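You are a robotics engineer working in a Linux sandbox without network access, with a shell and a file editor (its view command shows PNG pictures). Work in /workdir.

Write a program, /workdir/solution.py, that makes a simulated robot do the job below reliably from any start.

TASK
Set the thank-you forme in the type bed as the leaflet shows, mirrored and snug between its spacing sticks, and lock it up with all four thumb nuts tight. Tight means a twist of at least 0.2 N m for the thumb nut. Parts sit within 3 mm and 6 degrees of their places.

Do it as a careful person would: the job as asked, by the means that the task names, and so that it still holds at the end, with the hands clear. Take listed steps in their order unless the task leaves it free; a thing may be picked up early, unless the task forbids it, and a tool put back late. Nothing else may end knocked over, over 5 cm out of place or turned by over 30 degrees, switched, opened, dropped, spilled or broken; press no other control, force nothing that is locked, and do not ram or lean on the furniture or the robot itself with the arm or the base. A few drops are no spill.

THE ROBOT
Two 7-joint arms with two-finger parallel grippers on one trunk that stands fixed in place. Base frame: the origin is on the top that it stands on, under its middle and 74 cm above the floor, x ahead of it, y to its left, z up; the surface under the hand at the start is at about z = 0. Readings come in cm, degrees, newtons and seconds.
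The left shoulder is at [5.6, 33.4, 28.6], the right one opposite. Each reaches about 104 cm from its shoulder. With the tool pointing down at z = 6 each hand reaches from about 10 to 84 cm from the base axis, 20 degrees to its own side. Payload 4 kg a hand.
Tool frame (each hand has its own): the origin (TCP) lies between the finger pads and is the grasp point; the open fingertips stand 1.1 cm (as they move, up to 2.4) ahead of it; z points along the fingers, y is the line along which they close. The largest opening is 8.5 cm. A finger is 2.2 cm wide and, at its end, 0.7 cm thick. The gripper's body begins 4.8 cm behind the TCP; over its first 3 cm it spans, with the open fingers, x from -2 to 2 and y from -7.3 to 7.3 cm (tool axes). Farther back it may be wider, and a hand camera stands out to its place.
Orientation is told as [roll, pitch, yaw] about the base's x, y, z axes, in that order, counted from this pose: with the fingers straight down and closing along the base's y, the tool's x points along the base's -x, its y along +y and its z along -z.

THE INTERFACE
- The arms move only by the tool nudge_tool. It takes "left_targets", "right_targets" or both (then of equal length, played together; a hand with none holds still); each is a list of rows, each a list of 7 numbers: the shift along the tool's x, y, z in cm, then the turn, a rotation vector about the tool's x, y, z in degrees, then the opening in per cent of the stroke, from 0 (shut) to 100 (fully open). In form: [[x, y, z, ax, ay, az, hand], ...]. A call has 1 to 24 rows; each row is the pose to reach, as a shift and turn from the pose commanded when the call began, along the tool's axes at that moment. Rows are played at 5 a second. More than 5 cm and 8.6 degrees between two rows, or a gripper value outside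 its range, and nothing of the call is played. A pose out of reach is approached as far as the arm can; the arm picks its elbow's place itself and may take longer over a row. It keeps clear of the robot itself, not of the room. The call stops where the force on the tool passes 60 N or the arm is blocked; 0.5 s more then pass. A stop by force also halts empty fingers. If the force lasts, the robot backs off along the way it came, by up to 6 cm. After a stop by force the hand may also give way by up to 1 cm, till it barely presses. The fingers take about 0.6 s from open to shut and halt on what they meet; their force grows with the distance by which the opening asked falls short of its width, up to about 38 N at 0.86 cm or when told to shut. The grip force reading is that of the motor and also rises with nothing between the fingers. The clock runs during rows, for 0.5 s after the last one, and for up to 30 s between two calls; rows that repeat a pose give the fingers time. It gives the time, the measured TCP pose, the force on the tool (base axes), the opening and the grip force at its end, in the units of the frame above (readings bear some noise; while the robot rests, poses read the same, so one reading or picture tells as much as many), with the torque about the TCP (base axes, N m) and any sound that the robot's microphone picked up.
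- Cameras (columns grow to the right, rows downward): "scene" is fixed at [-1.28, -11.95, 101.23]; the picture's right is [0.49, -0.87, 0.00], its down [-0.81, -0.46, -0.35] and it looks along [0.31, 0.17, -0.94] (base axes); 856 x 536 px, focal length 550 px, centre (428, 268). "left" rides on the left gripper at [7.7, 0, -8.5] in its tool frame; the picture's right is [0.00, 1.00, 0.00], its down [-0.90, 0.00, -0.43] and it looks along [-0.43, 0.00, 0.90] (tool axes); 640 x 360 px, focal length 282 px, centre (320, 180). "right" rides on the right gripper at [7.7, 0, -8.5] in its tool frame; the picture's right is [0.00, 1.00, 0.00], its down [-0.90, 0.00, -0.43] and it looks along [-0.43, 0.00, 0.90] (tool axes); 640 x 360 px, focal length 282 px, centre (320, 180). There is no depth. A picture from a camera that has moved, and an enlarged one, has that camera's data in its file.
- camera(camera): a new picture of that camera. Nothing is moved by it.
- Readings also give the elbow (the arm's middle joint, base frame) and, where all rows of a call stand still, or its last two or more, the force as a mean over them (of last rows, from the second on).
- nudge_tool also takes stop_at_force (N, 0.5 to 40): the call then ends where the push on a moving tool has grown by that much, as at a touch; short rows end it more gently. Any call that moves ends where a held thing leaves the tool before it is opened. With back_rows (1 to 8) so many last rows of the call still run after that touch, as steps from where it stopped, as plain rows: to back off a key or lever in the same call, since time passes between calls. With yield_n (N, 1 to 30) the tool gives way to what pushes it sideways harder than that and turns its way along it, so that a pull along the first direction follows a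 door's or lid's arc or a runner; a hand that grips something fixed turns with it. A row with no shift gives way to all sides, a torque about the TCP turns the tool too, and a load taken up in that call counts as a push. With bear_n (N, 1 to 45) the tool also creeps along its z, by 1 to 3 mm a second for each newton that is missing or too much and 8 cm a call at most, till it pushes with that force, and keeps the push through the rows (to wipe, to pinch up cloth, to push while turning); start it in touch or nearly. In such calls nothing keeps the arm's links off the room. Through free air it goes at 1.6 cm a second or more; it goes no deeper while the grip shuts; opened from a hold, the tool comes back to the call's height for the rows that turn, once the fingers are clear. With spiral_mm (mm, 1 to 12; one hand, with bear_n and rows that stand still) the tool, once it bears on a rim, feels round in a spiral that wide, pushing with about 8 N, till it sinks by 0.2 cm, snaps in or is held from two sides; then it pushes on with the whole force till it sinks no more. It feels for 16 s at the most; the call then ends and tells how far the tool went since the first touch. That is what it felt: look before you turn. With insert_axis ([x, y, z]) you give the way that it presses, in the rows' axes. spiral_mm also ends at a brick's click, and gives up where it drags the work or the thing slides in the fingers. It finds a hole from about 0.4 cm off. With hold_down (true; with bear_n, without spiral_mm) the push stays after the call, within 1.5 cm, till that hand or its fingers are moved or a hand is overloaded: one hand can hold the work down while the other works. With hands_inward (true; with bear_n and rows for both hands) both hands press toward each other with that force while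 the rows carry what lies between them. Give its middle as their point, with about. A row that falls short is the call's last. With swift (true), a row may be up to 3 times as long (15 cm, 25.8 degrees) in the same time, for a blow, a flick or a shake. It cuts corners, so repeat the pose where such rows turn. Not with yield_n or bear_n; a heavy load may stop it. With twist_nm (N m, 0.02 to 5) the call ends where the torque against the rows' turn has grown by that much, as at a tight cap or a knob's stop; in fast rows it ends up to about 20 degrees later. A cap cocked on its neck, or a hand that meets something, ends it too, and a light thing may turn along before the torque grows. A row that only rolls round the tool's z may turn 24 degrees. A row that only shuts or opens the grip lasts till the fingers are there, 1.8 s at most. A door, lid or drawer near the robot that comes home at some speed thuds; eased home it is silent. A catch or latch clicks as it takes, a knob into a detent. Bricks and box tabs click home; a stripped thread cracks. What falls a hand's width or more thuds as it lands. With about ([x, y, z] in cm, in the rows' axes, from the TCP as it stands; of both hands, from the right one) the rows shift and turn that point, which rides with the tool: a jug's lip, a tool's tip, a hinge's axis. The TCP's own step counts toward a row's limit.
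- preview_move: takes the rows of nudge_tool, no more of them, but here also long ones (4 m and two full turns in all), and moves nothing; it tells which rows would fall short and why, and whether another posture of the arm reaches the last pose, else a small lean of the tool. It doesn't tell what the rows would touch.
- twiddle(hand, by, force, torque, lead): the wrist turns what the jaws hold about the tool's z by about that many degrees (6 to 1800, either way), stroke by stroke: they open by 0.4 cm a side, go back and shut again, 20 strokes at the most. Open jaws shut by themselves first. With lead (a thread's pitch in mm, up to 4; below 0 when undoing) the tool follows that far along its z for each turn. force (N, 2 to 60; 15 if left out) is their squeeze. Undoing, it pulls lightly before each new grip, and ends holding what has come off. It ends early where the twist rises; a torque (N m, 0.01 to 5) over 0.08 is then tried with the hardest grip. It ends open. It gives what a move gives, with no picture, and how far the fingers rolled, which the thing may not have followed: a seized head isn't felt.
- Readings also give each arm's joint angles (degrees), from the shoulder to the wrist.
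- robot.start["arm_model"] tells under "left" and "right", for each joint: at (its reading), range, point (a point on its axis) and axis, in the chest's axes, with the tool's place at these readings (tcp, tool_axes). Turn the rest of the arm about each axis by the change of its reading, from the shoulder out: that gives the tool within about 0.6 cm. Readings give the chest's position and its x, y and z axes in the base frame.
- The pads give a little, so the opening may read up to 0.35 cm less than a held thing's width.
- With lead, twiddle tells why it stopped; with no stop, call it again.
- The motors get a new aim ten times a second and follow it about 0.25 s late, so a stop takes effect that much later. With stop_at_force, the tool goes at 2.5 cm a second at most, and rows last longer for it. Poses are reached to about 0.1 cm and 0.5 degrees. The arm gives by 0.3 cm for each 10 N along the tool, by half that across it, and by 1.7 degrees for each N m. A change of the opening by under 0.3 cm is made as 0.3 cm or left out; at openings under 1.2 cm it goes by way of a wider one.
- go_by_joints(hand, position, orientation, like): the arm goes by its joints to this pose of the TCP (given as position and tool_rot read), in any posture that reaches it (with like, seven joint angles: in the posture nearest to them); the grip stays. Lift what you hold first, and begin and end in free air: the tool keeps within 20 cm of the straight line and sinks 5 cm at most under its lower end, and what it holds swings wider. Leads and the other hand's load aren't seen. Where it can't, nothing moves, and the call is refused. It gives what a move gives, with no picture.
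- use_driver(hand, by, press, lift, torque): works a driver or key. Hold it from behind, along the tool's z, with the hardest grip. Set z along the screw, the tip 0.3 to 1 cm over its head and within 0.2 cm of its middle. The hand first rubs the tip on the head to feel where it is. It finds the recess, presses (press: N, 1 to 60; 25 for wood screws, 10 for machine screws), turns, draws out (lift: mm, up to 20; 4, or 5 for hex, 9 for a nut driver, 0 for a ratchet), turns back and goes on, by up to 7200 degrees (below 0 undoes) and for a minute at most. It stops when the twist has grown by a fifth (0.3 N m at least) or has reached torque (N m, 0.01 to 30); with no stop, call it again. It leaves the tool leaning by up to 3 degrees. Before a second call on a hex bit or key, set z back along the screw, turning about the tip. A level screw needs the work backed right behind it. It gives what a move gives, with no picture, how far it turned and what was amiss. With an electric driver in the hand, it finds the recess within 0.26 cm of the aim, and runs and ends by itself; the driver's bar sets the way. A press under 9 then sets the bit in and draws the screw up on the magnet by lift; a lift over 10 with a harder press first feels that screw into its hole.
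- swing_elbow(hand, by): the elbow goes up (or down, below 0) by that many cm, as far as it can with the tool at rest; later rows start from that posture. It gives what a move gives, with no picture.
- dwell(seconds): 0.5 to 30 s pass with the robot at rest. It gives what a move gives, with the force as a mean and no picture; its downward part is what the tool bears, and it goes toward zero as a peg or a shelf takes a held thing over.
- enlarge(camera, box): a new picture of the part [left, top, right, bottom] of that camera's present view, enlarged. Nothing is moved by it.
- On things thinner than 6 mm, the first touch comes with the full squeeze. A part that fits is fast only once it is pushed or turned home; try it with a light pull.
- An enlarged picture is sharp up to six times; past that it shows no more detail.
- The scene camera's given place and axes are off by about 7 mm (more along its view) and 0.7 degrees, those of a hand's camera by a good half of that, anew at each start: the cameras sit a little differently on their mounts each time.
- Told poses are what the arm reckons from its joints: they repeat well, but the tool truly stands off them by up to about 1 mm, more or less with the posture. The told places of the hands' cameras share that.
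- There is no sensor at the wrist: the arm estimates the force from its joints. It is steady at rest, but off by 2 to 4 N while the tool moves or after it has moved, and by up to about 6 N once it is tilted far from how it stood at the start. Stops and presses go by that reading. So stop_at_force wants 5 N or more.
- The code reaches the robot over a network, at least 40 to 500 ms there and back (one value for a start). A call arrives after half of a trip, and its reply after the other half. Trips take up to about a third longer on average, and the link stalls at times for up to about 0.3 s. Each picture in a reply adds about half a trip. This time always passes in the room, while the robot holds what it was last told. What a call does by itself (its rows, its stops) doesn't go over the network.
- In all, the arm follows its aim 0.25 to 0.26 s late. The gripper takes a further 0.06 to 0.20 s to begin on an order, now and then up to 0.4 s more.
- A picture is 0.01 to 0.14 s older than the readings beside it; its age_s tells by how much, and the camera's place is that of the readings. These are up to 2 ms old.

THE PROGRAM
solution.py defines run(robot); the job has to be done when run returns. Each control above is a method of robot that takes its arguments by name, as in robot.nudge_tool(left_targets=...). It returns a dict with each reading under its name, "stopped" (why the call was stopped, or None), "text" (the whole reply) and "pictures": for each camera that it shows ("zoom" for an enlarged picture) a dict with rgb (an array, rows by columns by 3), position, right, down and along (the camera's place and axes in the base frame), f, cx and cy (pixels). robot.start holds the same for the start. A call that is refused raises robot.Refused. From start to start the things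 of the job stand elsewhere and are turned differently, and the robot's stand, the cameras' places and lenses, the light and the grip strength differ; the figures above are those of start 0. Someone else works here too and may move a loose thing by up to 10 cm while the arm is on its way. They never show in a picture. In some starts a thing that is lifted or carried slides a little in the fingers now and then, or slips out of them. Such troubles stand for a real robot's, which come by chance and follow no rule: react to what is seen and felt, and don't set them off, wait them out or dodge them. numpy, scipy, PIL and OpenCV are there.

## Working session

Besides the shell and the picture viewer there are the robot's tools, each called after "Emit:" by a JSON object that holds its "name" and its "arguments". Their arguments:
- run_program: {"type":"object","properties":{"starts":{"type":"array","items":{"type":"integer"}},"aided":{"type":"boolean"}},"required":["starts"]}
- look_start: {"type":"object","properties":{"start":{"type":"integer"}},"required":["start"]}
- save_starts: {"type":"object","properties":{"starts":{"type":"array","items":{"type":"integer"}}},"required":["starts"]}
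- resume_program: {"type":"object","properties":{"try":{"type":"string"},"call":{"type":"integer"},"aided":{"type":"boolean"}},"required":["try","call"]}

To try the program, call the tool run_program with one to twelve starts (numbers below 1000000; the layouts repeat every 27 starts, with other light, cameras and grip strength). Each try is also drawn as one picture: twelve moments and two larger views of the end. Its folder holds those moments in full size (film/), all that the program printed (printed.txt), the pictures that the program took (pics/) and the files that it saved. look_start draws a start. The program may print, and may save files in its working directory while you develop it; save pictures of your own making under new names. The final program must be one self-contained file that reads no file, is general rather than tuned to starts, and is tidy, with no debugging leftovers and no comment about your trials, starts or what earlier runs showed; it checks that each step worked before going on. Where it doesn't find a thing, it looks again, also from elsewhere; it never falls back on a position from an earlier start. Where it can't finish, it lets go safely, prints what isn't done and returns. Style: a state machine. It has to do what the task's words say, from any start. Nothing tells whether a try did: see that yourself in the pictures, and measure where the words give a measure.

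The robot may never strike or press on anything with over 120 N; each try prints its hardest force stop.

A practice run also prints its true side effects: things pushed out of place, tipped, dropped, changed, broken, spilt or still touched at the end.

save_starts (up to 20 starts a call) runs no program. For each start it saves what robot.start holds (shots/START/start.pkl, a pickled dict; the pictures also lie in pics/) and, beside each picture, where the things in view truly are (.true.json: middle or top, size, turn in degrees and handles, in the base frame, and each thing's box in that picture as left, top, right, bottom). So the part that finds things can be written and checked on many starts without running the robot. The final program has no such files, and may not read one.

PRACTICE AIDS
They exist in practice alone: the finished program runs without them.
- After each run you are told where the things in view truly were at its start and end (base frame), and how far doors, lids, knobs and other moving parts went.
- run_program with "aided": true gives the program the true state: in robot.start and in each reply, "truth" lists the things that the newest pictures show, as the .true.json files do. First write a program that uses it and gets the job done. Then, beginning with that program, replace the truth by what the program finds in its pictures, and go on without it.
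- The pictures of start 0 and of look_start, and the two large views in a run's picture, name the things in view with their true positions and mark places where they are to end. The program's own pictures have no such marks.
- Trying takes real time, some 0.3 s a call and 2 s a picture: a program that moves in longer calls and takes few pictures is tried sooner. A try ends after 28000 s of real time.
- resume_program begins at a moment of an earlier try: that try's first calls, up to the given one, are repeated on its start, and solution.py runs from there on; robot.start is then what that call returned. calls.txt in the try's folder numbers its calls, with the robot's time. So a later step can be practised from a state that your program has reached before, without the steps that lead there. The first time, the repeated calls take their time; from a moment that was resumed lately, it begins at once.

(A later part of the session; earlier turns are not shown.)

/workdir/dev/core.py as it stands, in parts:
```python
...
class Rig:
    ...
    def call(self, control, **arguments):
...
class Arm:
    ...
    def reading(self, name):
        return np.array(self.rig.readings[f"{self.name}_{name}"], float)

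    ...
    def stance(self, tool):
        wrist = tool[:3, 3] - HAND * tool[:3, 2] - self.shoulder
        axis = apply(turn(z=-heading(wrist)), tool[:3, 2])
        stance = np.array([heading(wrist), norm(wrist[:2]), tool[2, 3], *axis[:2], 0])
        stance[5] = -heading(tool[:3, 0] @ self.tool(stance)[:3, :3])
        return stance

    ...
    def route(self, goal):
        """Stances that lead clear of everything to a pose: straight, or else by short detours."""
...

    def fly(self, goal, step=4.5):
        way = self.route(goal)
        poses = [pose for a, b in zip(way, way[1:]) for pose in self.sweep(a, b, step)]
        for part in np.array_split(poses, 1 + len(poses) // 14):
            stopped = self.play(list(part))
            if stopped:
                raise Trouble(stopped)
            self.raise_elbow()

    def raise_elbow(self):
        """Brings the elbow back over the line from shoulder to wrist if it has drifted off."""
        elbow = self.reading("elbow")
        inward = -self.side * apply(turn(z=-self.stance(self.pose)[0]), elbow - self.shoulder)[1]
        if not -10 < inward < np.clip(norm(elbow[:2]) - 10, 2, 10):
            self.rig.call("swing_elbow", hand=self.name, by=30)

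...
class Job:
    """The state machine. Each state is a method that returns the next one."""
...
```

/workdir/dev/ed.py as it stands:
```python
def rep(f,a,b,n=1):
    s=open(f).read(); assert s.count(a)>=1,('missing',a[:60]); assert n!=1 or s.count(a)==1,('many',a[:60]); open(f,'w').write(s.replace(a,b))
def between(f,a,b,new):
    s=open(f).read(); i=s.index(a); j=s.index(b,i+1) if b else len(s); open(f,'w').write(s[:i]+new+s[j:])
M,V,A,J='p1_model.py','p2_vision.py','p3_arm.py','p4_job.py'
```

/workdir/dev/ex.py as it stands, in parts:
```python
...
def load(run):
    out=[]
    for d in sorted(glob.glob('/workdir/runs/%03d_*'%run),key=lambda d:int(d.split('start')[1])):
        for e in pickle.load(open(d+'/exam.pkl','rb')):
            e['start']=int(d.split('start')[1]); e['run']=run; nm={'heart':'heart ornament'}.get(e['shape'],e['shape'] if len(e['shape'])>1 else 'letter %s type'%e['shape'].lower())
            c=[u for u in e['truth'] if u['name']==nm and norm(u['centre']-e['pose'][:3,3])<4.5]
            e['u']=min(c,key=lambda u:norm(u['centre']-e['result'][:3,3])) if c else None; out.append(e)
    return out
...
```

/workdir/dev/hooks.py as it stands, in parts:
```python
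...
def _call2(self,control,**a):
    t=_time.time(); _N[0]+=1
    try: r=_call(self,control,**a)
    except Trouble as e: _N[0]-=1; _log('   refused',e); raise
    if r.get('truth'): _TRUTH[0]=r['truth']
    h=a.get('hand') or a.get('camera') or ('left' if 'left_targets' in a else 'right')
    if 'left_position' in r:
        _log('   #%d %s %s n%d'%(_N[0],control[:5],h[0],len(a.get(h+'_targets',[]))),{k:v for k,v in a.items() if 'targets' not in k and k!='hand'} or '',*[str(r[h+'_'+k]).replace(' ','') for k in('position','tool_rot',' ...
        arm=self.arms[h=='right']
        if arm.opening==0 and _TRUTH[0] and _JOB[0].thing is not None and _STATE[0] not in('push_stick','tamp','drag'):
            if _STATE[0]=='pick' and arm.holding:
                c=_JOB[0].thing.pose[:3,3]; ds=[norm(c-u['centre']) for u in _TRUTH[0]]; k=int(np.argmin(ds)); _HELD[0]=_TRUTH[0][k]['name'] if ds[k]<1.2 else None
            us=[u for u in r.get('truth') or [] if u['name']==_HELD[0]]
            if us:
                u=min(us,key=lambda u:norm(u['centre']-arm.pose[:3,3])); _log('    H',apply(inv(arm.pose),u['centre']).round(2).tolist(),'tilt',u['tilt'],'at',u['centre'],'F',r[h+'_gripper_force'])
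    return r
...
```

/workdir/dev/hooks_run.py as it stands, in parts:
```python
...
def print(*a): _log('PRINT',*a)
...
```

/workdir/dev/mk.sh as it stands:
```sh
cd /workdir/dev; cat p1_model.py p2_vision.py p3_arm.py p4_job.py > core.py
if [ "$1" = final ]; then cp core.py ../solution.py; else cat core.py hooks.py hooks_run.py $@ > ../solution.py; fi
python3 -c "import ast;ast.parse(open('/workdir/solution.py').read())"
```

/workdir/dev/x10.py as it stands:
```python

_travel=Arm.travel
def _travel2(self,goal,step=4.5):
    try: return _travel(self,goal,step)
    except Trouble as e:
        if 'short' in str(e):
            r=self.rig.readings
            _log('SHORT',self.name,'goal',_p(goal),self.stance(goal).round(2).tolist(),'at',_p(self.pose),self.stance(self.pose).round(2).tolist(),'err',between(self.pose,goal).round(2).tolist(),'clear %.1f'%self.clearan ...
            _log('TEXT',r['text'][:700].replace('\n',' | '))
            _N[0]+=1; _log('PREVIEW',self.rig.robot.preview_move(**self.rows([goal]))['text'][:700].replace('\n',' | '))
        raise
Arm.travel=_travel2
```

```bash
cd /workdir/dev; python3 - <<'E'
import pickle
for n in [20, 21, 22, 23, 24, 25, 26, 47, 48, 49, 50, 51, 52, 53, 74, 75, 76, 77, 78, 79]:
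    s=pickle.load(open('/workdir/shots/%d/start.pkl'%n,'rb')); print(n,s['left_position'],s['left_joint angles'],s['right_joint angles'])
E
cat > q2.py <<'E'
import re,glob,numpy as np
for d in sorted(glob.glob('/workdir/runs/0[123]*/log.txt')):
    n=int(d.split('/')[3][:3])
    if n not in (19,21,24,32,39): continue
    q={'l':[],'r':[]}
    for l in open(d):
        m=re.match(r'   #\d+ \w+ (\w) .* q \[([^\]]*)\]',l)
        if m: q[m[1]].append(list(map(int,m[2].split())))
    print(d.split('/')[3],*['%s q3 %d..%d q6 %d..%d'%(a,np.min(v,0)[0],np.max(v,0)[0],np.min(v,0)[2],np.max(v,0)[2]) for a,v in q.items()])
E
python3 q2.py
```

```text
20 [43.94, 13.47, 23.82] [3.3, 23.5, -33.8, 94.5, 14.0, 66.2, 139.5] [-42.8, 31.5, -81.1, 84.5, 31.1, 90.0, 143.3]
21 [47.53, 49.69, 24.65] [5.9, 24.9, 41.2, 91.7, -17.2, 69.9, -141.2] [50.0, 25.6, 1.4, 82.1, -0.6, 72.4, 131.5]
22 [38.66, 38.25, 34.23] [104.8, -36.9, 71.3, 98.6, 34.7, 94.0, 144.9] [47.3, 21.9, 0.1, 77.3, -0.1, 80.8, 132.7]
23 [42.71, 17.06, 25.11] [-4.5, 19.8, -37.4, 97.8, 12.9, 66.8, 143.6] [-8.7, 17.8, -44.7, 85.3, 12.5, 82.0, 143.7]
24 [43.03, 55.99, 24.39] [-12.5, 21.5, 27.3, 93.9, -10.4, 67.2, -137.7] [48.4, 21.9, 1.6, 76.1, -0.6, 81.9, 133.0]
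25 [44.11, 13.04, 25.86] [1.6, 23.4, -37.2, 91.5, 14.8, 70.0, 138.4] [-27.2, 27.2, -53.9, 93.3, 22.9, 71.3, 148.9]
26 [44.43, 51.12, 25.68] [1.6, 20.5, 37.4, 94.6, -13.0, 69.4, -141.3] [50.3, 25.6, 0.1, 74.7, 0.0, 79.7, 129.8]
47 [45.21, 8.44, 29.6] [15.0, 24.2, -26.1, 80.4, 10.6, 77.8, 138.7] [-26.8, 18.1, -63.3, 88.2, 16.2, 83.6, 143.0]
48 [42.84, 44.57, 27.31] [10.2, 13.8, 35.0, 99.4, -8.4, 69.5, -153.0] [47.8, 23.6, -0.3, 80.8, 0.2, 75.5, 131.8]
49 [50.59, 59.29, 25.34] [-12.2, 32.6, 32.1, 75.8, -17.1, 76.4, -135.8] [42.9, 21.9, -2.6, 90.6, 1.0, 67.6, 134.2]
50 [42.96, 16.21, 34.22] [-0.7, 15.9, -33.5, 84.2, 8.7, 82.5, 147.1] [-1.0, 21.4, -37.2, 93.3, 13.6, 69.8, 141.0]
51 [44.98, 60.29, 24.34] [-18.5, 26.6, 25.7, 85.9, -11.9, 70.2, -134.2] [46.1, 39.0, -1.7, 61.7, 1.2, 79.3, 132.4]
52 [36.57, 8.83, 33.34] [24.7, 11.9, -16.9, 88.8, 3.5, 79.8, 138.2] [-24.6, 28.2, -51.9, 93.7, 23.4, 69.7, 147.7]
53 [43.65, 51.04, 28.49] [0.9, 17.8, 36.0, 92.3, -10.8, 73.4, -143.1] [50.8, 25.3, 1.7, 77.2, -0.7, 77.4, 130.9]
74 [44.73, 11.02, 30.63] [6.7, 22.7, -33.8, 82.2, 12.6, 78.8, 139.0] [-33.1, 33.6, -74.9, 83.3, 32.5, 87.3, 139.3]
75 [40.89, 49.93, 32.47] [1.7, 11.8, 34.9, 91.7, -6.9, 78.8, -146.2] [52.0, 27.0, 1.5, 75.8, -0.7, 77.2, 129.5]
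76 [43.19, 45.53, 34.51] [7.5, 11.6, 33.2, 88.0, -6.5, 82.2, -154.0] [50.2, 25.9, 1.6, 82.8, -0.7, 71.3, 131.5]
77 [42.81, 16.83, 29.03] [-5.8, 18.2, -39.4, 92.4, 12.0, 73.7, 144.3] [-8.2, 19.7, -45.4, 88.9, 14.2, 77.4, 141.5]
78 [42.43, 62.16, 27.55] [-29.8, 23.0, 13.4, 83.7, -5.4, 73.9, -136.3] [52.4, 29.5, 0.9, 79.8, -0.5, 70.8, 128.5]
79 [36.8, 7.87, 34.41] [27.1, 12.6, -15.3, 85.8, 3.4, 82.1, 137.3] [-50.3, 45.0, -91.2, 102.5, 45.6, 82.0, 130.5]
019_start27 l q3 -65..44 q6 16..86 r q3 -38..57 q6 17..84
019_start28 l q3 -60..49 q6 13..79 r q3 -44..40 q6 24..93
019_start29 l q3 -58..55 q6 19..73 r q3 -51..44 q6 12..93
019_start30 l q3 -61..55 q6 9..82 r q3 -44..39 q6 31..93
019_start31 l q3 -65..56 q6 13..84 r q3 -49..55 q6 10..74
019_start32 l q3 -62..54 q6 8..81 r q3 -16..41 q6 37..92
019_start33 l q3 -64..47 q6 11..72 r q3 -51..67 q6 36..92
019_start34 l q3 -60..48 q6 14..84 r q3 -22..54 q6 29..95
019_start35 l q3 -65..60 q6 11..84 r q3 -50..63 q6 12..82
019_start36 l q3 -58..42 q6 10..83 r q3 -35..53 q6 37..84
019_start37 l q3 -61..52 q6 9..80 r q3 -36..48 q6 22..91
019_start38 l q3 -64..58 q6 14..75 r q3 -27..36 q6 26..95
021_start11 l q3 -50..49 q6 21..75 r q3 -53..58 q6 25..95
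021_start3 l q3 -62..49 q6 8..87 r q3 -41..40 q6 26..96
021_start39 l q3 -56..55 q6 15..74 r q3 -24..45 q6 11..92
021_start4 l q3 -52..80 q6 12..88 r q3 -50..59 q6 14..90
021_start40 l q3 -65..49 q6 16..86 r q3 -69..58 q6 11..84
021_start41 l q3 -66..47 q6 8..69 r q3 -17..42 q6 36..95
021_start42 l q3 -60..50 q6 12..80 r q3 -29..36 q6 31..89
021_start43 l q3 -64..42 q6 12..85 r q3 -51..50 q6 12..87
021_start44 l q3 -65..54 q6 19..85 r q3 -53..54 q6 11..96
021_start45 l q3 -65..33 q6 14..82 r q3 -39..59 q6 19..87
021_start46 l q3 -65..58 q6 12..84 r q3 -38..47 q6 10..82
021_start8 l q3 -44..57 q6 10..85 r q3 -70..59 q6 10..100
024_start35 l q3 -65..56 q6 11..84 r q3 -50..55 q6 11..83
024_start4 l q3 -65..54 q6 14..85 r q3 -51..59 q6 10..76
024_start46 l q3 -64..39 q6 12..84 r q3 -38..46 q6 10..82
024_start55 l q3 -54..58 q6 20..72 r q3 -54..40 q6 12..93
024_start56 l q3 -58..53 q6 12..106 r q3 -57..46 q6 12..94
024_start57 l q3 -60..56 q6 8..82 r q3 -33..37 q6 31..96
024_start59 l q3 -64..58 q6 8..82 r q3 -45..48 q6 30..93
024_start61 l q3 -59..37 q6 14..83 r q3 -19..50 q6 31..88
024_start66 l q3 -56..41 q6 15..75 r q3 -22..43 q6 11..93
024_start67 l q3 -65..51 q6 16..85 r q3 -57..55 q6 11..83
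024_start69 l q3 -59..54 q6 12..81 r q3 -27..43 q6 35..100
024_start71 l q3 -65..58 q6 14..85 r q3 -58..59 q6 17..97
032_start54 l q3 -64..63 q6 16..92 r q3 -35..57 q6 17..85
032_start59 l q3 -83..56 q6 11..85 r q3 -42..41 q6 31..93
032_start60 l q3 -63..62 q6 12..73 r q3 -29..44 q6 34..93
032_start63 l q3 -58..43 q6 10..83 r q3 -38..51 q6 37..85
032_start64 l q3 -60..48 q6 9..80 r q3 -34..46 q6 36..89
032_start68 l q3 -65..43 q6 9..68 r q3 -13..43 q6 37..93
032_start71 l q3 -65..63 q6 14..85 r q3 -58..62 q6 11..96
032_start72 l q3 -64..50 q6 15..90 r q3 -45..55 q6 18..87
039_start22 l q3 74..174 q6 34..100 r q3 -52..68 q6 24..91
039_start49 l q3 -64..46 q6 12..81 r q3 -24..57 q6 36..93
```

Emit:
{"name": "save_starts", "arguments": {"starts": [1021,1048,1075,1102,1129,1156,1183,1210,1237,1264,1010,1037,1064,1091,1118,1145,1172,1199,1226,1253]}}

```text
shots/1021: start.pkl, pics/000_scene.true.json, pics/000_right.true.json, pics/000_left.true.json
shots/1048: start.pkl, pics/000_scene.true.json, pics/000_right.true.json, pics/000_left.true.json
shots/1075: start.pkl, pics/000_scene.true.json, pics/000_right.true.json, pics/000_left.true.json
shots/1102: start.pkl, pics/000_scene.true.json, pics/000_right.true.json, pics/000_left.true.json
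shots/1129: start.pkl, pics/000_scene.true.json, pics/000_right.true.json, pics/000_left.true.json
shots/1156: start.pkl, pics/000_scene.true.json, pics/000_right.true.json, pics/000_left.true.json
shots/1183: start.pkl, pics/000_scene.true.json, pics/000_right.true.json, pics/000_left.true.json
shots/1210: start.pkl, pics/000_scene.true.json, pics/000_right.true.json, pics/000_left.true.json
shots/1237: start.pkl, pics/000_scene.true.json, pics/000_right.true.json, pics/000_left.true.json
shots/1264: start.pkl, pics/000_scene.true.json, pics/000_right.true.json, pics/000_left.true.json
shots/1010: start.pkl, pics/000_scene.true.json, pics/000_right.true.json, pics/000_left.true.json
shots/1037: start.pkl, pics/000_scene.true.json, pics/000_right.true.json, pics/000_left.true.json
shots/1064: start.pkl, pics/000_scene.true.json, pics/000_right.true.json, pics/000_left.true.json
shots/1091: start.pkl, pics/000_scene.true.json, pics/000_right.true.json, pics/000_left.true.json
shots/1118: start.pkl, pics/000_scene.true.json, pics/000_right.true.json, pics/000_left.true.json
shots/1145: start.pkl, pics/000_scene.true.json, pics/000_right.true.json, pics/000_left.true.json
shots/1172: start.pkl, pics/000_scene.true.json, pics/000_right.true.json, pics/000_left.true.json
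shots/1199: start.pkl, pics/000_scene.true.json, pics/000_right.true.json, pics/000_left.true.json
shots/1226: start.pkl, pics/000_scene.true.json, pics/000_right.true.json, pics/000_left.true.json
shots/1253: start.pkl, pics/000_scene.true.json, pics/000_right.true.json, pics/000_left.true.json
```

Emit:
{"name": "save_starts", "arguments": {"starts": [1024,1051,1078,1105,1132,1159,1186,1213,1240,1267,1012,1039,1066,1093,1120,1019,1046,1073,1100,1127]}}

```text
shots/1024: start.pkl, pics/000_scene.true.json, pics/000_right.true.json, pics/000_left.true.json
shots/1051: start.pkl, pics/000_scene.true.json, pics/000_right.true.json, pics/000_left.true.json
shots/1078: start.pkl, pics/000_scene.true.json, pics/000_right.true.json, pics/000_left.true.json
shots/1105: start.pkl, pics/000_scene.true.json, pics/000_right.true.json, pics/000_left.true.json
shots/1132: start.pkl, pics/000_scene.true.json, pics/000_right.true.json, pics/000_left.true.json
shots/1159: start.pkl, pics/000_scene.true.json, pics/000_right.true.json, pics/000_left.true.json
shots/1186: start.pkl, pics/000_scene.true.json, pics/000_right.true.json, pics/000_left.true.json
shots/1213: start.pkl, pics/000_scene.true.json, pics/000_right.true.json, pics/000_left.true.json
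shots/1240: start.pkl, pics/000_scene.true.json, pics/000_right.true.json, pics/000_left.true.json
shots/1267: start.pkl, pics/000_scene.true.json, pics/000_right.true.json, pics/000_left.true.json
shots/1012: start.pkl, pics/000_scene.true.json, pics/000_right.true.json, pics/000_left.true.json
shots/1039: start.pkl, pics/000_scene.true.json, pics/000_right.true.json, pics/000_left.true.json
shots/1066: start.pkl, pics/000_scene.true.json, pics/000_right.true.json, pics/000_left.true.json
shots/1093: start.pkl, pics/000_scene.true.json, pics/000_right.true.json, pics/000_left.true.json
shots/1120: start.pkl, pics/000_scene.true.json, pics/000_right.true.json, pics/000_left.true.json
shots/1019: start.pkl, pics/000_scene.true.json, pics/000_right.true.json, pics/000_left.true.json
shots/1046: start.pkl, pics/000_scene.true.json, pics/000_right.true.json, pics/000_left.true.json
shots/1073: start.pkl, pics/000_scene.true.json, pics/000_right.true.json, pics/000_left.true.json
shots/1100: start.pkl, pics/000_scene.true.json, pics/000_right.true.json, pics/000_left.true.json
shots/1127: start.pkl, pics/000_scene.true.json, pics/000_right.true.json, pics/000_left.true.json
```

Emit:
{"name": "save_starts", "arguments": {"starts": [999,1026,1053,1080,1107,1134,1161,1014,1041,1068,1095,1122,1149,1176,1000,1027,1054,1081,1108,1135]}}

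```text
shots/999: start.pkl, pics/000_scene.true.json, pics/000_right.true.json, pics/000_left.true.json
shots/1026: start.pkl, pics/000_scene.true.json, pics/000_right.true.json, pics/000_left.true.json
shots/1053: start.pkl, pics/000_scene.true.json, pics/000_right.true.json, pics/000_left.true.json
shots/1080: start.pkl, pics/000_scene.true.json, pics/000_right.true.json, pics/000_left.true.json
shots/1107: start.pkl, pics/000_scene.true.json, pics/000_right.true.json, pics/000_left.true.json
shots/1134: start.pkl, pics/000_scene.true.json, pics/000_right.true.json, pics/000_left.true.json
shots/1161: start.pkl, pics/000_scene.true.json, pics/000_right.true.json, pics/000_left.true.json
shots/1014: start.pkl, pics/000_scene.true.json, pics/000_right.true.json, pics/000_left.true.json
shots/1041: start.pkl, pics/000_scene.true.json, pics/000_right.true.json, pics/000_left.true.json
shots/1068: start.pkl, pics/000_scene.true.json, pics/000_right.true.json, pics/000_left.true.json
shots/1095: start.pkl, pics/000_scene.true.json, pics/000_right.true.json, pics/000_left.true.json
shots/1122: start.pkl, pics/000_scene.true.json, pics/000_right.true.json, pics/000_left.true.json
shots/1149: start.pkl, pics/000_scene.true.json, pics/000_right.true.json, pics/000_left.true.json
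shots/1176: start.pkl, pics/000_scene.true.json, pics/000_right.true.json, pics/000_left.true.json
shots/1000: start.pkl, pics/000_scene.true.json, pics/000_right.true.json, pics/000_left.true.json
shots/1027: start.pkl, pics/000_scene.true.json, pics/000_right.true.json, pics/000_left.true.json
shots/1054: start.pkl, pics/000_scene.true.json, pics/000_right.true.json, pics/000_left.true.json
shots/1081: start.pkl, pics/000_scene.true.json, pics/000_right.true.json, pics/000_left.true.json
shots/1108: start.pkl, pics/000_scene.true.json, pics/000_right.true.json, pics/000_left.true.json
shots/1135: start.pkl, pics/000_scene.true.json, pics/000_right.true.json, pics/000_left.true.json
```

```bash
cd /workdir/dev; cat > q3.py <<'E'
import pickle,glob,numpy as np
N=0
for d in sorted(glob.glob('/workdir/shots/*/start.pkl'),key=lambda d:int(d.split('/')[-2])):
    s=pickle.load(open(d,'rb')); n=int(d.split('/')[-2]); N+=1
    for a in('left','right'):
        q=np.array(s[a+'_joint angles'])
        if q[1]<7 or abs(q[2])>78 or abs(q[4])>50 or q[5]<30 or abs(q[6])>160 or abs(q[0])>70: print(n,n%27,a,s[a+'_position'],q.tolist(),s[a+'_elbow'])
print(N)
E
python3 q3.py
```

```text
0 0 left [45.51, 29.76, 24.17] [-43.5, 37.7, -79.0, 99.0, 38.2, 76.0, 136.7] [23.61, 51.2, 62.3]
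7 7 left [35.68, 52.96, 34.35] [-13.0, 6.2, 24.0, 93.5, -2.6, 80.7, -142.7] [10.59, 34.71, 70.4]
8 8 right [47.34, -26.67, 29.28] [-37.3, 37.3, -80.4, 88.7, 36.9, 85.2, 135.7] [25.31, -49.01, 62.4]
20 20 right [45.92, -29.11, 34.16] [-42.8, 31.5, -81.1, 84.5, 31.1, 90.0, 143.3] [21.0, -48.41, 64.81]
22 22 left [38.66, 38.25, 34.23] [104.8, -36.9, 71.3, 98.6, 34.7, 94.0, 144.9] [13.3, 56.7, 62.6]
79 25 right [43.76, -32.26, 23.94] [-50.3, 45.0, -91.2, 102.5, 45.6, 82.0, 130.5] [23.81, -56.31, 58.79]
94 13 right [45.22, -30.04, 33.79] [-45.9, 32.6, -84.4, 86.4, 32.4, 90.0, 142.6] [20.59, -49.58, 64.39]
96 15 left [40.66, 42.14, 30.76] [10.2, 7.7, 29.1, 99.0, -3.9, 74.3, -160.3] [11.88, 32.61, 70.2]
111 3 left [37.12, 47.53, 33.14] [-1.5, 4.6, 26.1, 97.6, -2.1, 78.3, -152.0] [9.61, 33.69, 70.49]
141 6 left [37.9, 43.81, 34.18] [1.3, 3.2, 21.7, 97.0, -1.2, 79.9, -159.5] [8.59, 33.5, 70.6]
1012 13 right [45.68, -29.43, 32.66] [-44.3, 34.0, -84.2, 87.3, 33.8, 88.9, 140.7] [21.72, -49.91, 63.79]
1014 15 left [38.19, 43.97, 34.18] [-0.7, 3.8, 19.9, 96.3, -1.3, 80.1, -159.1] [9.0, 33.61, 70.62]
1027 1 left [35.63, 45.12, 34.3] [-12.2, 1.1, 10.6, 98.8, -0.2, 80.1, -157.1] [6.78, 33.7, 70.6]
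1046 20 right [45.24, -30.09, 32.98] [-46.3, 33.9, -85.5, 87.7, 33.5, 89.3, 141.6] [21.0, -50.29, 63.91]
1066 13 right [46.03, -28.95, 28.16] [-43.0, 39.5, -85.7, 93.0, 39.6, 84.9, 134.4] [24.51, -51.7, 61.5]
1068 15 left [36.81, 50.26, 34.69] [-8.0, 5.6, 24.2, 93.6, -2.4, 81.3, -147.6] [10.23, 34.2, 70.4]
1105 25 right [47.04, -27.23, 27.18] [-38.8, 39.8, -82.3, 92.2, 39.7, 83.4, 133.3] [26.0, -50.4, 61.31]
1120 13 right [46.36, -28.4, 26.26] [-41.5, 41.2, -84.7, 94.7, 41.4, 83.0, 132.3] [25.7, -51.91, 60.6]
1186 25 right [45.73, -29.38, 26.05] [-44.0, 41.9, -86.7, 96.2, 42.0, 83.0, 132.0] [25.1, -52.99, 60.29]
1213 25 right [47.09, -27.17, 31.59] [-38.0, 34.6, -79.5, 85.9, 33.9, 87.4, 139.0] [23.8, -48.21, 63.61]
1240 25 right [46.19, -28.66, 31.97] [-42.1, 34.6, -82.8, 87.3, 34.3, 88.1, 139.6] [22.6, -49.49, 63.61]
160
```

```bash
cd /workdir/dev; mkdir -p old38; cp p?_*.py old38/; python3 - <<'E'
from ed import *
rep(A,'''    def fly(self, goal, step=4.5):
        way = self.route(goal)
''','''    def fly(self, goal, step=4.5):
        self.unwind_shoulder()
        way = self.route(goal)
''')
rep(A,'''    def raise_elbow(self):
''','''    def unwind_shoulder(self):
        """Leaves the posture with the shoulder turned half round, in which the arm cannot reach across."""
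        if self.reading("joint angles")[1] < -5:
            bearing, *_, roll = (-self.side * self.stance(self.pose)).tolist()
            with suppress(Trouble):
                self.rig.call("go_by_joints", hand=self.name, position=self.reading("position").tolist(),
                              orientation=self.reading("tool_rot").tolist(), like=[bearing, 20, 0, 90, 0, 70, roll])

    def raise_elbow(self):
''')
E
sed -i "s/astype(int)\[\[2,3,5,6\]\]/astype(int)[[2,3,5,6,0,1]]/" hooks.py
cat > x11.py <<'E'

Job.next_step=lambda self: self.finish
E
sh mk.sh x10.py x11.py
```

```text
(no output)
```

Emit:
{"name": "run_program", "arguments": {"starts": [22,1027,141,1014,79], "aided": true}}

```text
start 22: the program ran to its end; ended at 162 s after 86 calls; force stops 0; side effects: none; picture: runs/044_start22/film.png
truly, at the start (base frame, cm): spacing stick middle [16.9, 16.1, 0.7], turned -142.0 degrees; letter t type middle [68.0, 36.1, 1.7], turned -139.0 degrees; letter h type middle [81.6, 38.7, 1.7], turned 41.0 degrees; letter a type middle [58.8, 37.3, 1.7], turned -136.0 degrees; letter n type middle [67.8, 45.3, 1.7], turned -139.0 degrees; letter k type middle [68.1, 26.8, 1.7], turned 39.0 degrees; spacing stick middle [18.7, 5.9, 0.7], turned -142.0 degrees; heart ornament middle [77.0, 44.0, 1.7], turned -143.0 degrees; letter y type middle [77.1, 34.8, 1.7], turned -139.0 degrees; letter o type middle [63.3, 41.3, 1.7], turned -137.0 degrees; letter u type middle [63.5, 32.1, 1.7], turned 41.0 degrees; heart ornament middle [72.3, 49.2, 1.7], turned 45.0 degrees; spacing stick middle [26.2, 4.2, 0.7], turned -135.0 degrees; lock bar middle [20.3, 33.5, 0.7], turned -85.0 degrees; lock bar middle [33.3, -7.0, 0.7], turned -118.0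 degrees; thumb nut middle [13.7, -7.4, 0.8], turned -120.0 degrees
truly, at the end (base frame, cm): spacing stick middle [16.9, 16.1, 0.7], turned -142.0 degrees; letter t type middle [68.0, 36.1, 1.7], turned -139.0 degrees; letter h type middle [81.6, 38.7, 1.7], turned 41.0 degrees; letter a type middle [58.8, 37.3, 1.7], turned -136.0 degrees; letter n type middle [67.8, 45.3, 1.7], turned -139.0 degrees; letter k type middle [68.1, 26.8, 1.7], turned 39.0 degrees; spacing stick middle [18.7, 5.9, 0.7], turned -142.0 degrees; heart ornament middle [77.0, 44.0, 1.7], turned -143.0 degrees; letter y type middle [77.1, 34.8, 1.7], turned -139.0 degrees; letter o type middle [63.3, 41.3, 1.7], turned -137.0 degrees; letter u type middle [63.5, 32.1, 1.7], turned 41.0 degrees; heart ornament middle [72.3, 49.2, 1.7], turned 45.0 degrees; spacing stick middle [26.2, 4.2, 0.7], turned -135.0 degrees; lock bar middle [20.3, 33.5, 0.7], turned -85.0 degrees; lock bar middle [33.3, -7.0, 0.7], turned -118.0 degrees; thumb nut middle [13.7, -7.4, 0.8], turned -120.0 degrees

start 1027: the program ran to its end; ended at 115 s after 82 calls; force stops 0; side effects: none; picture: runs/044_start1027/film.png
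truly, at the start (base frame, cm): spacing stick middle [13.9, 10.9, 0.7], turned -136.0 degrees; letter t type middle [54.2, 36.8, 1.7], turned -145.0 degrees; letter h type middle [68.0, 38.0, 1.7], turned 35.0 degrees; letter a type middle [45.2, 39.1, 1.7], turned -142.0 degrees; letter n type middle [55.1, 46.0, 1.7], turned -145.0 degrees; letter k type middle [53.2, 27.7, 1.7], turned 33.0 degrees; spacing stick middle [15.3, 8.0, 0.7], turned -135.0 degrees; heart ornament middle [64.0, 43.7, 1.7], turned -149.0 degrees; letter y type middle [63.1, 34.5, 1.7], turned -145.0 degrees; letter o type middle [50.1, 42.6, 1.7], turned -143.0 degrees; letter u type middle [49.2, 33.4, 1.7], turned 35.0 degrees; heart ornament middle [60.0, 49.5, 1.7], turned 39.0 degrees; spacing stick middle [28.0, -3.5, 0.7], turned 62.0 degrees; lock bar middle [21.6, 27.9, 0.7], turned 100.0 degrees; lock bar middle [8.7, 20.3, 0.7], turned -142.0 degrees; thumb nut middle [2.3, 8.3, 0.8], turned -172.0 degrees
truly, at the end (base frame, cm): spacing stick middle [13.9, 10.9, 0.7], turned -136.0 degrees; letter t type middle [54.2, 36.8, 1.7], turned -145.0 degrees; letter h type middle [68.0, 38.0, 1.7], turned 35.0 degrees; letter a type middle [45.2, 39.1, 1.7], turned -142.0 degrees; letter n type middle [55.1, 46.0, 1.7], turned -145.0 degrees; letter k type middle [53.2, 27.7, 1.7], turned 33.0 degrees; spacing stick middle [15.3, 8.0, 0.7], turned -135.0 degrees; heart ornament middle [64.0, 43.7, 1.7], turned -149.0 degrees; letter y type middle [63.1, 34.5, 1.7], turned -145.0 degrees; letter o type middle [50.1, 42.6, 1.7], turned -143.0 degrees; letter u type middle [49.2, 33.4, 1.7], turned 35.0 degrees; heart ornament middle [60.0, 49.5, 1.7], turned 39.0 degrees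; spacing stick middle [28.0, -3.5, 0.7], turned 62.0 degrees; lock bar middle [21.6, 27.9, 0.7], turned 100.0 degrees; lock bar middle [8.7, 20.3, 0.7], turned -142.0 degrees; thumb nut middle [2.3, 8.3, 0.8], turned -172.0 degrees

start 141: the program ran to its end; ended at 139 s after 82 calls; force stops 0; side effects: none; picture: runs/044_start141/film.png
truly, at the start (base frame, cm): spacing stick middle [17.5, 17.2, 0.7], turned -106.0 degrees; letter t type middle [53.6, 44.9, 1.7], turned -135.0 degrees; letter h type middle [67.0, 48.6, 1.7], turned 45.0 degrees; letter a type middle [44.4, 45.6, 1.7], turned -132.0 degrees; letter n type middle [52.9, 54.1, 1.7], turned -135.0 degrees; letter k type middle [54.4, 35.7, 1.7], turned 43.0 degrees; spacing stick middle [23.9, 12.2, 0.7], turned -150.0 degrees; heart ornament middle [62.1, 53.5, 1.7], turned -139.0 degrees; letter y type middle [62.8, 44.3, 1.7], turned -135.0 degrees; letter o type middle [48.6, 49.8, 1.7], turned -133.0 degrees; letter u type middle [49.4, 40.7, 1.7], turned 45.0 degrees; heart ornament middle [57.1, 58.4, 1.7], turned 49.0 degrees; spacing stick middle [30.0, 5.0, 0.7], turned 58.0 degrees; lock bar middle [25.8, 31.2, 0.7], turned 75.0 degrees; lock bar middle [36.9, -6.5, 0.7], turned -95.0 degrees; thumb nut middle [8.7, 10.4, 0.8], turned -135.0 degrees
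truly, at the end (base frame, cm): spacing stick middle [17.5, 17.2, 0.7], turned -106.0 degrees; letter t type middle [53.6, 44.9, 1.7], turned -135.0 degrees; letter h type middle [67.0, 48.6, 1.7], turned 45.0 degrees; letter a type middle [44.4, 45.6, 1.7], turned -132.0 degrees; letter n type middle [52.9, 54.1, 1.7], turned -135.0 degrees; letter k type middle [54.4, 35.7, 1.7], turned 43.0 degrees; spacing stick middle [23.9, 12.2, 0.7], turned -150.0 degrees; heart ornament middle [62.1, 53.5, 1.7], turned -139.0 degrees; letter y type middle [62.8, 44.3, 1.7], turned -135.0 degrees; letter o type middle [48.6, 49.8, 1.7], turned -133.0 degrees; letter u type middle [49.4, 40.7, 1.7], turned 45.0 degrees; heart ornament middle [57.1, 58.4, 1.7], turned 49.0 degrees; spacing stick middle [30.0, 5.0, 0.7], turned 58.0 degrees; lock bar middle [25.8, 31.2, 0.7], turned 75.0 degrees; lock bar middle [36.9, -6.5, 0.7], turned -95.0 degrees; thumb nut middle [8.7, 10.4, 0.8], turned -135.0 degrees

start 1014: the program ran to its end; ended at 115 s after 76 calls; force stops 0; side effects: none; picture: runs/044_start1014/film.png
truly, at the start (base frame, cm): spacing stick middle [14.5, 21.8, 0.7], turned -141.0 degrees; letter t type middle [51.1, 51.4, 1.7], turned -136.0 degrees; letter h type middle [64.6, 54.6, 1.7], turned 44.0 degrees; letter a type middle [42.0, 52.3, 1.7], turned -133.0 degrees; letter n type middle [50.6, 60.6, 1.7], turned -136.0 degrees; letter k type middle [51.6, 42.2, 1.7], turned 42.0 degrees; spacing stick middle [13.1, 13.5, 0.7], turned -136.0 degrees; heart ornament middle [59.8, 59.7, 1.7], turned -140.0 degrees; letter y type middle [60.3, 50.5, 1.7], turned -136.0 degrees; letter o type middle [46.3, 56.5, 1.7],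 turned -134.0 degrees; letter u type middle [46.8, 47.3, 1.7], turned 44.0 degrees; heart ornament middle [55.0, 64.8, 1.7], turned 48.0 degrees; spacing stick middle [24.5, 11.3, 0.7], turned -133.0 degrees; lock bar middle [24.0, 38.4, 0.7], turned -151.0 degrees; lock bar middle [25.9, -4.0, 0.7], turned 48.0 degrees; thumb nut middle [6.0, 21.0, 0.8], turned -147.0 degrees
truly, at the end (base frame, cm): spacing stick middle [14.5, 21.8, 0.7], turned -141.0 degrees; letter t type middle [51.1, 51.4, 1.7], turned -136.0 degrees; letter h type middle [64.6, 54.6, 1.7], turned 44.0 degrees; letter a type middle [42.0, 52.3, 1.7], turned -133.0 degrees; letter n type middle [50.6, 60.6, 1.7], turned -136.0 degrees; letter k type middle [51.6, 42.2, 1.7], turned 42.0 degrees; spacing stick middle [13.1, 13.5, 0.7], turned -136.0 degrees; heart ornament middle [59.8, 59.7, 1.7], turned -140.0 degrees; letter y type middle [60.3, 50.5, 1.7], turned -136.0 degrees; letter o type middle [46.3, 56.5, 1.7], turned -134.0 degrees; letter u type middle [46.8, 47.3, 1.7], turned 44.0 degrees; heart ornament middle [55.0, 64.8, 1.7], turned 48.0 degrees; spacing stick middle [24.5, 11.3, 0.7], turned -133.0 degrees; lock bar middle [24.0, 38.4, 0.7], turned -151.0 degrees; lock bar middle [25.9, -4.0, 0.7], turned 48.0 degrees; thumb nut middle [6.0, 21.0, 0.8], turned -147.0 degrees

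start 79: the program ran to its end; ended at 165 s after 91 calls; force stops 0; side effects: none; picture: runs/044_start79/film.png
truly, at the start (base frame, cm): spacing stick middle [24.3, -25.0, 0.7], turned -92.0 degrees; letter t type middle [36.0, 20.0, 1.7], turned -75.0 degrees; letter h type middle [39.7, 33.4, 1.7], turned 105.0 degrees; letter a type middle [30.8, 12.4, 1.7], turned -72.0 degrees; letter n type middle [27.7, 24.0, 1.7], turned -75.0 degrees; letter k type middle [44.4, 16.0, 1.7], turned 103.0 degrees; spacing stick middle [29.2, -25.0, 0.7], turned -107.0 degrees; heart ornament middle [32.9, 31.6, 1.7], turned -79.0 degrees; letter y type middle [41.3, 27.6, 1.7], turned -75.0 degrees; letter o type middle [29.3, 18.2, 1.7], turned -73.0 degrees; letter u type middle [37.6, 14.2, 1.7], turned 105.0 degrees; heart ornament middle [26.2, 29.8, 1.7], turned 109.0 degrees; spacing stick middle [37.0, -25.9, 0.7], turned -86.0 degrees; lock bar middle [45.5, -24.2, 0.7], turned -3.0 degrees; lock bar middle [52.9, -52.0, 0.7], turned -61.0 degrees; thumb nut middle [24.1, -40.5, 0.8], turned -87.0 degrees
truly, at the end (base frame, cm): spacing stick middle [24.3, -25.0, 0.7], turned -92.0 degrees; letter t type middle [36.0, 20.0, 1.7], turned -75.0 degrees; letter h type middle [39.7, 33.4, 1.7], turned 105.0 degrees; letter a type middle [30.8, 12.4, 1.7], turned -72.0 degrees; letter n type middle [27.7, 24.0, 1.7], turned -75.0 degrees; letter k type middle [44.4, 16.0, 1.7], turned 103.0 degrees; spacing stick middle [29.2, -25.0, 0.7], turned -107.0 degrees; heart ornament middle [32.9, 31.6, 1.7], turned -79.0 degrees; letter y type middle [41.3, 27.6, 1.7], turned -75.0 degrees; letter o type middle [29.3, 18.2, 1.7], turned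 -73.0 degrees; letter u type middle [37.6, 14.2, 1.7], turned 105.0 degrees; heart ornament middle [26.2, 29.8, 1.7], turned 109.0 degrees; spacing stick middle [37.0, -25.9, 0.7], turned -86.0 degrees; lock bar middle [45.5, -24.2, 0.7], turned -3.0 degrees; lock bar middle [52.9, -52.0, 0.7], turned -61.0 degrees; thumb nut middle [24.1, -40.5, 0.8], turned -87.0 degrees
```

```bash
cd /workdir; ls runs | tail -8; grep "go_by\|SHORT\|refused\|PRINT" /workdir/runs/044_*/log.txt | cut -c1-260 | head -50
```

```text
038_start26
039_start22
039_start49
044_start1014
044_start1027
044_start141
044_start22
044_start79
/workdir/runs/044_start1014/log.txt:PRINT Not done: spacing stick 1, T in line 1, H in line 1, A in line 1, N in line 1, K in line 1, spacing stick 2, heart in line 2, Y in line 2, O in line 2, U in line 2, heart in line 2, spacing stick 3, side lock bar, foot
/workdir/runs/044_start1027/log.txt:PRINT Not done: spacing stick 1, T in line 1, H in line 1, A in line 1, N in line 1, K in line 1, spacing stick 2, heart in line 2, Y in line 2, O in line 2, U in line 2, heart in line 2, spacing stick 3, side lock bar, foot
/workdir/runs/044_start141/log.txt:PRINT Not done: spacing stick 1, T in line 1, H in line 1, A in line 1, N in line 1, K in line 1, spacing stick 2, heart in line 2, Y in line 2, O in line 2, U in line 2, heart in line 2, spacing stick 3, side lock bar, foot 
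/workdir/runs/044_start22/log.txt:   #3 go_by l n0 {'position': [38.66, 38.25, 34.23], 'orientation': [0.0, 0.0, 0.0], 'like': [-9.132008764789509, 20, 0, 90, 0, 70, -170.86799123521078]} [38.66,38.28,34.23] [0.0,-0.1,0.2] [1.1,-2.0,1.4] 8.52 q [  18   98   80
/workdir/runs/044_start22/log.txt:PRINT Not done: spacing stick 1, T in line 1, H in line 1, A in line 1, N in line 1, K in line 1, spacing stick 2, heart in line 2, Y in line 2, O in line 2, U in line 2, heart in line 2, spacing stick 3, side lock bar, foot l
/workdir/runs/044_start79/log.txt:PRINT Not done: spacing stick 1, T in line 1, H in line 1, A in line 1, N in line 1, K in line 1, spacing stick 2, heart in line 2, Y in line 2, O in line 2, U in line 2, heart in line 2, spacing stick 3, side lock bar, foot l
```

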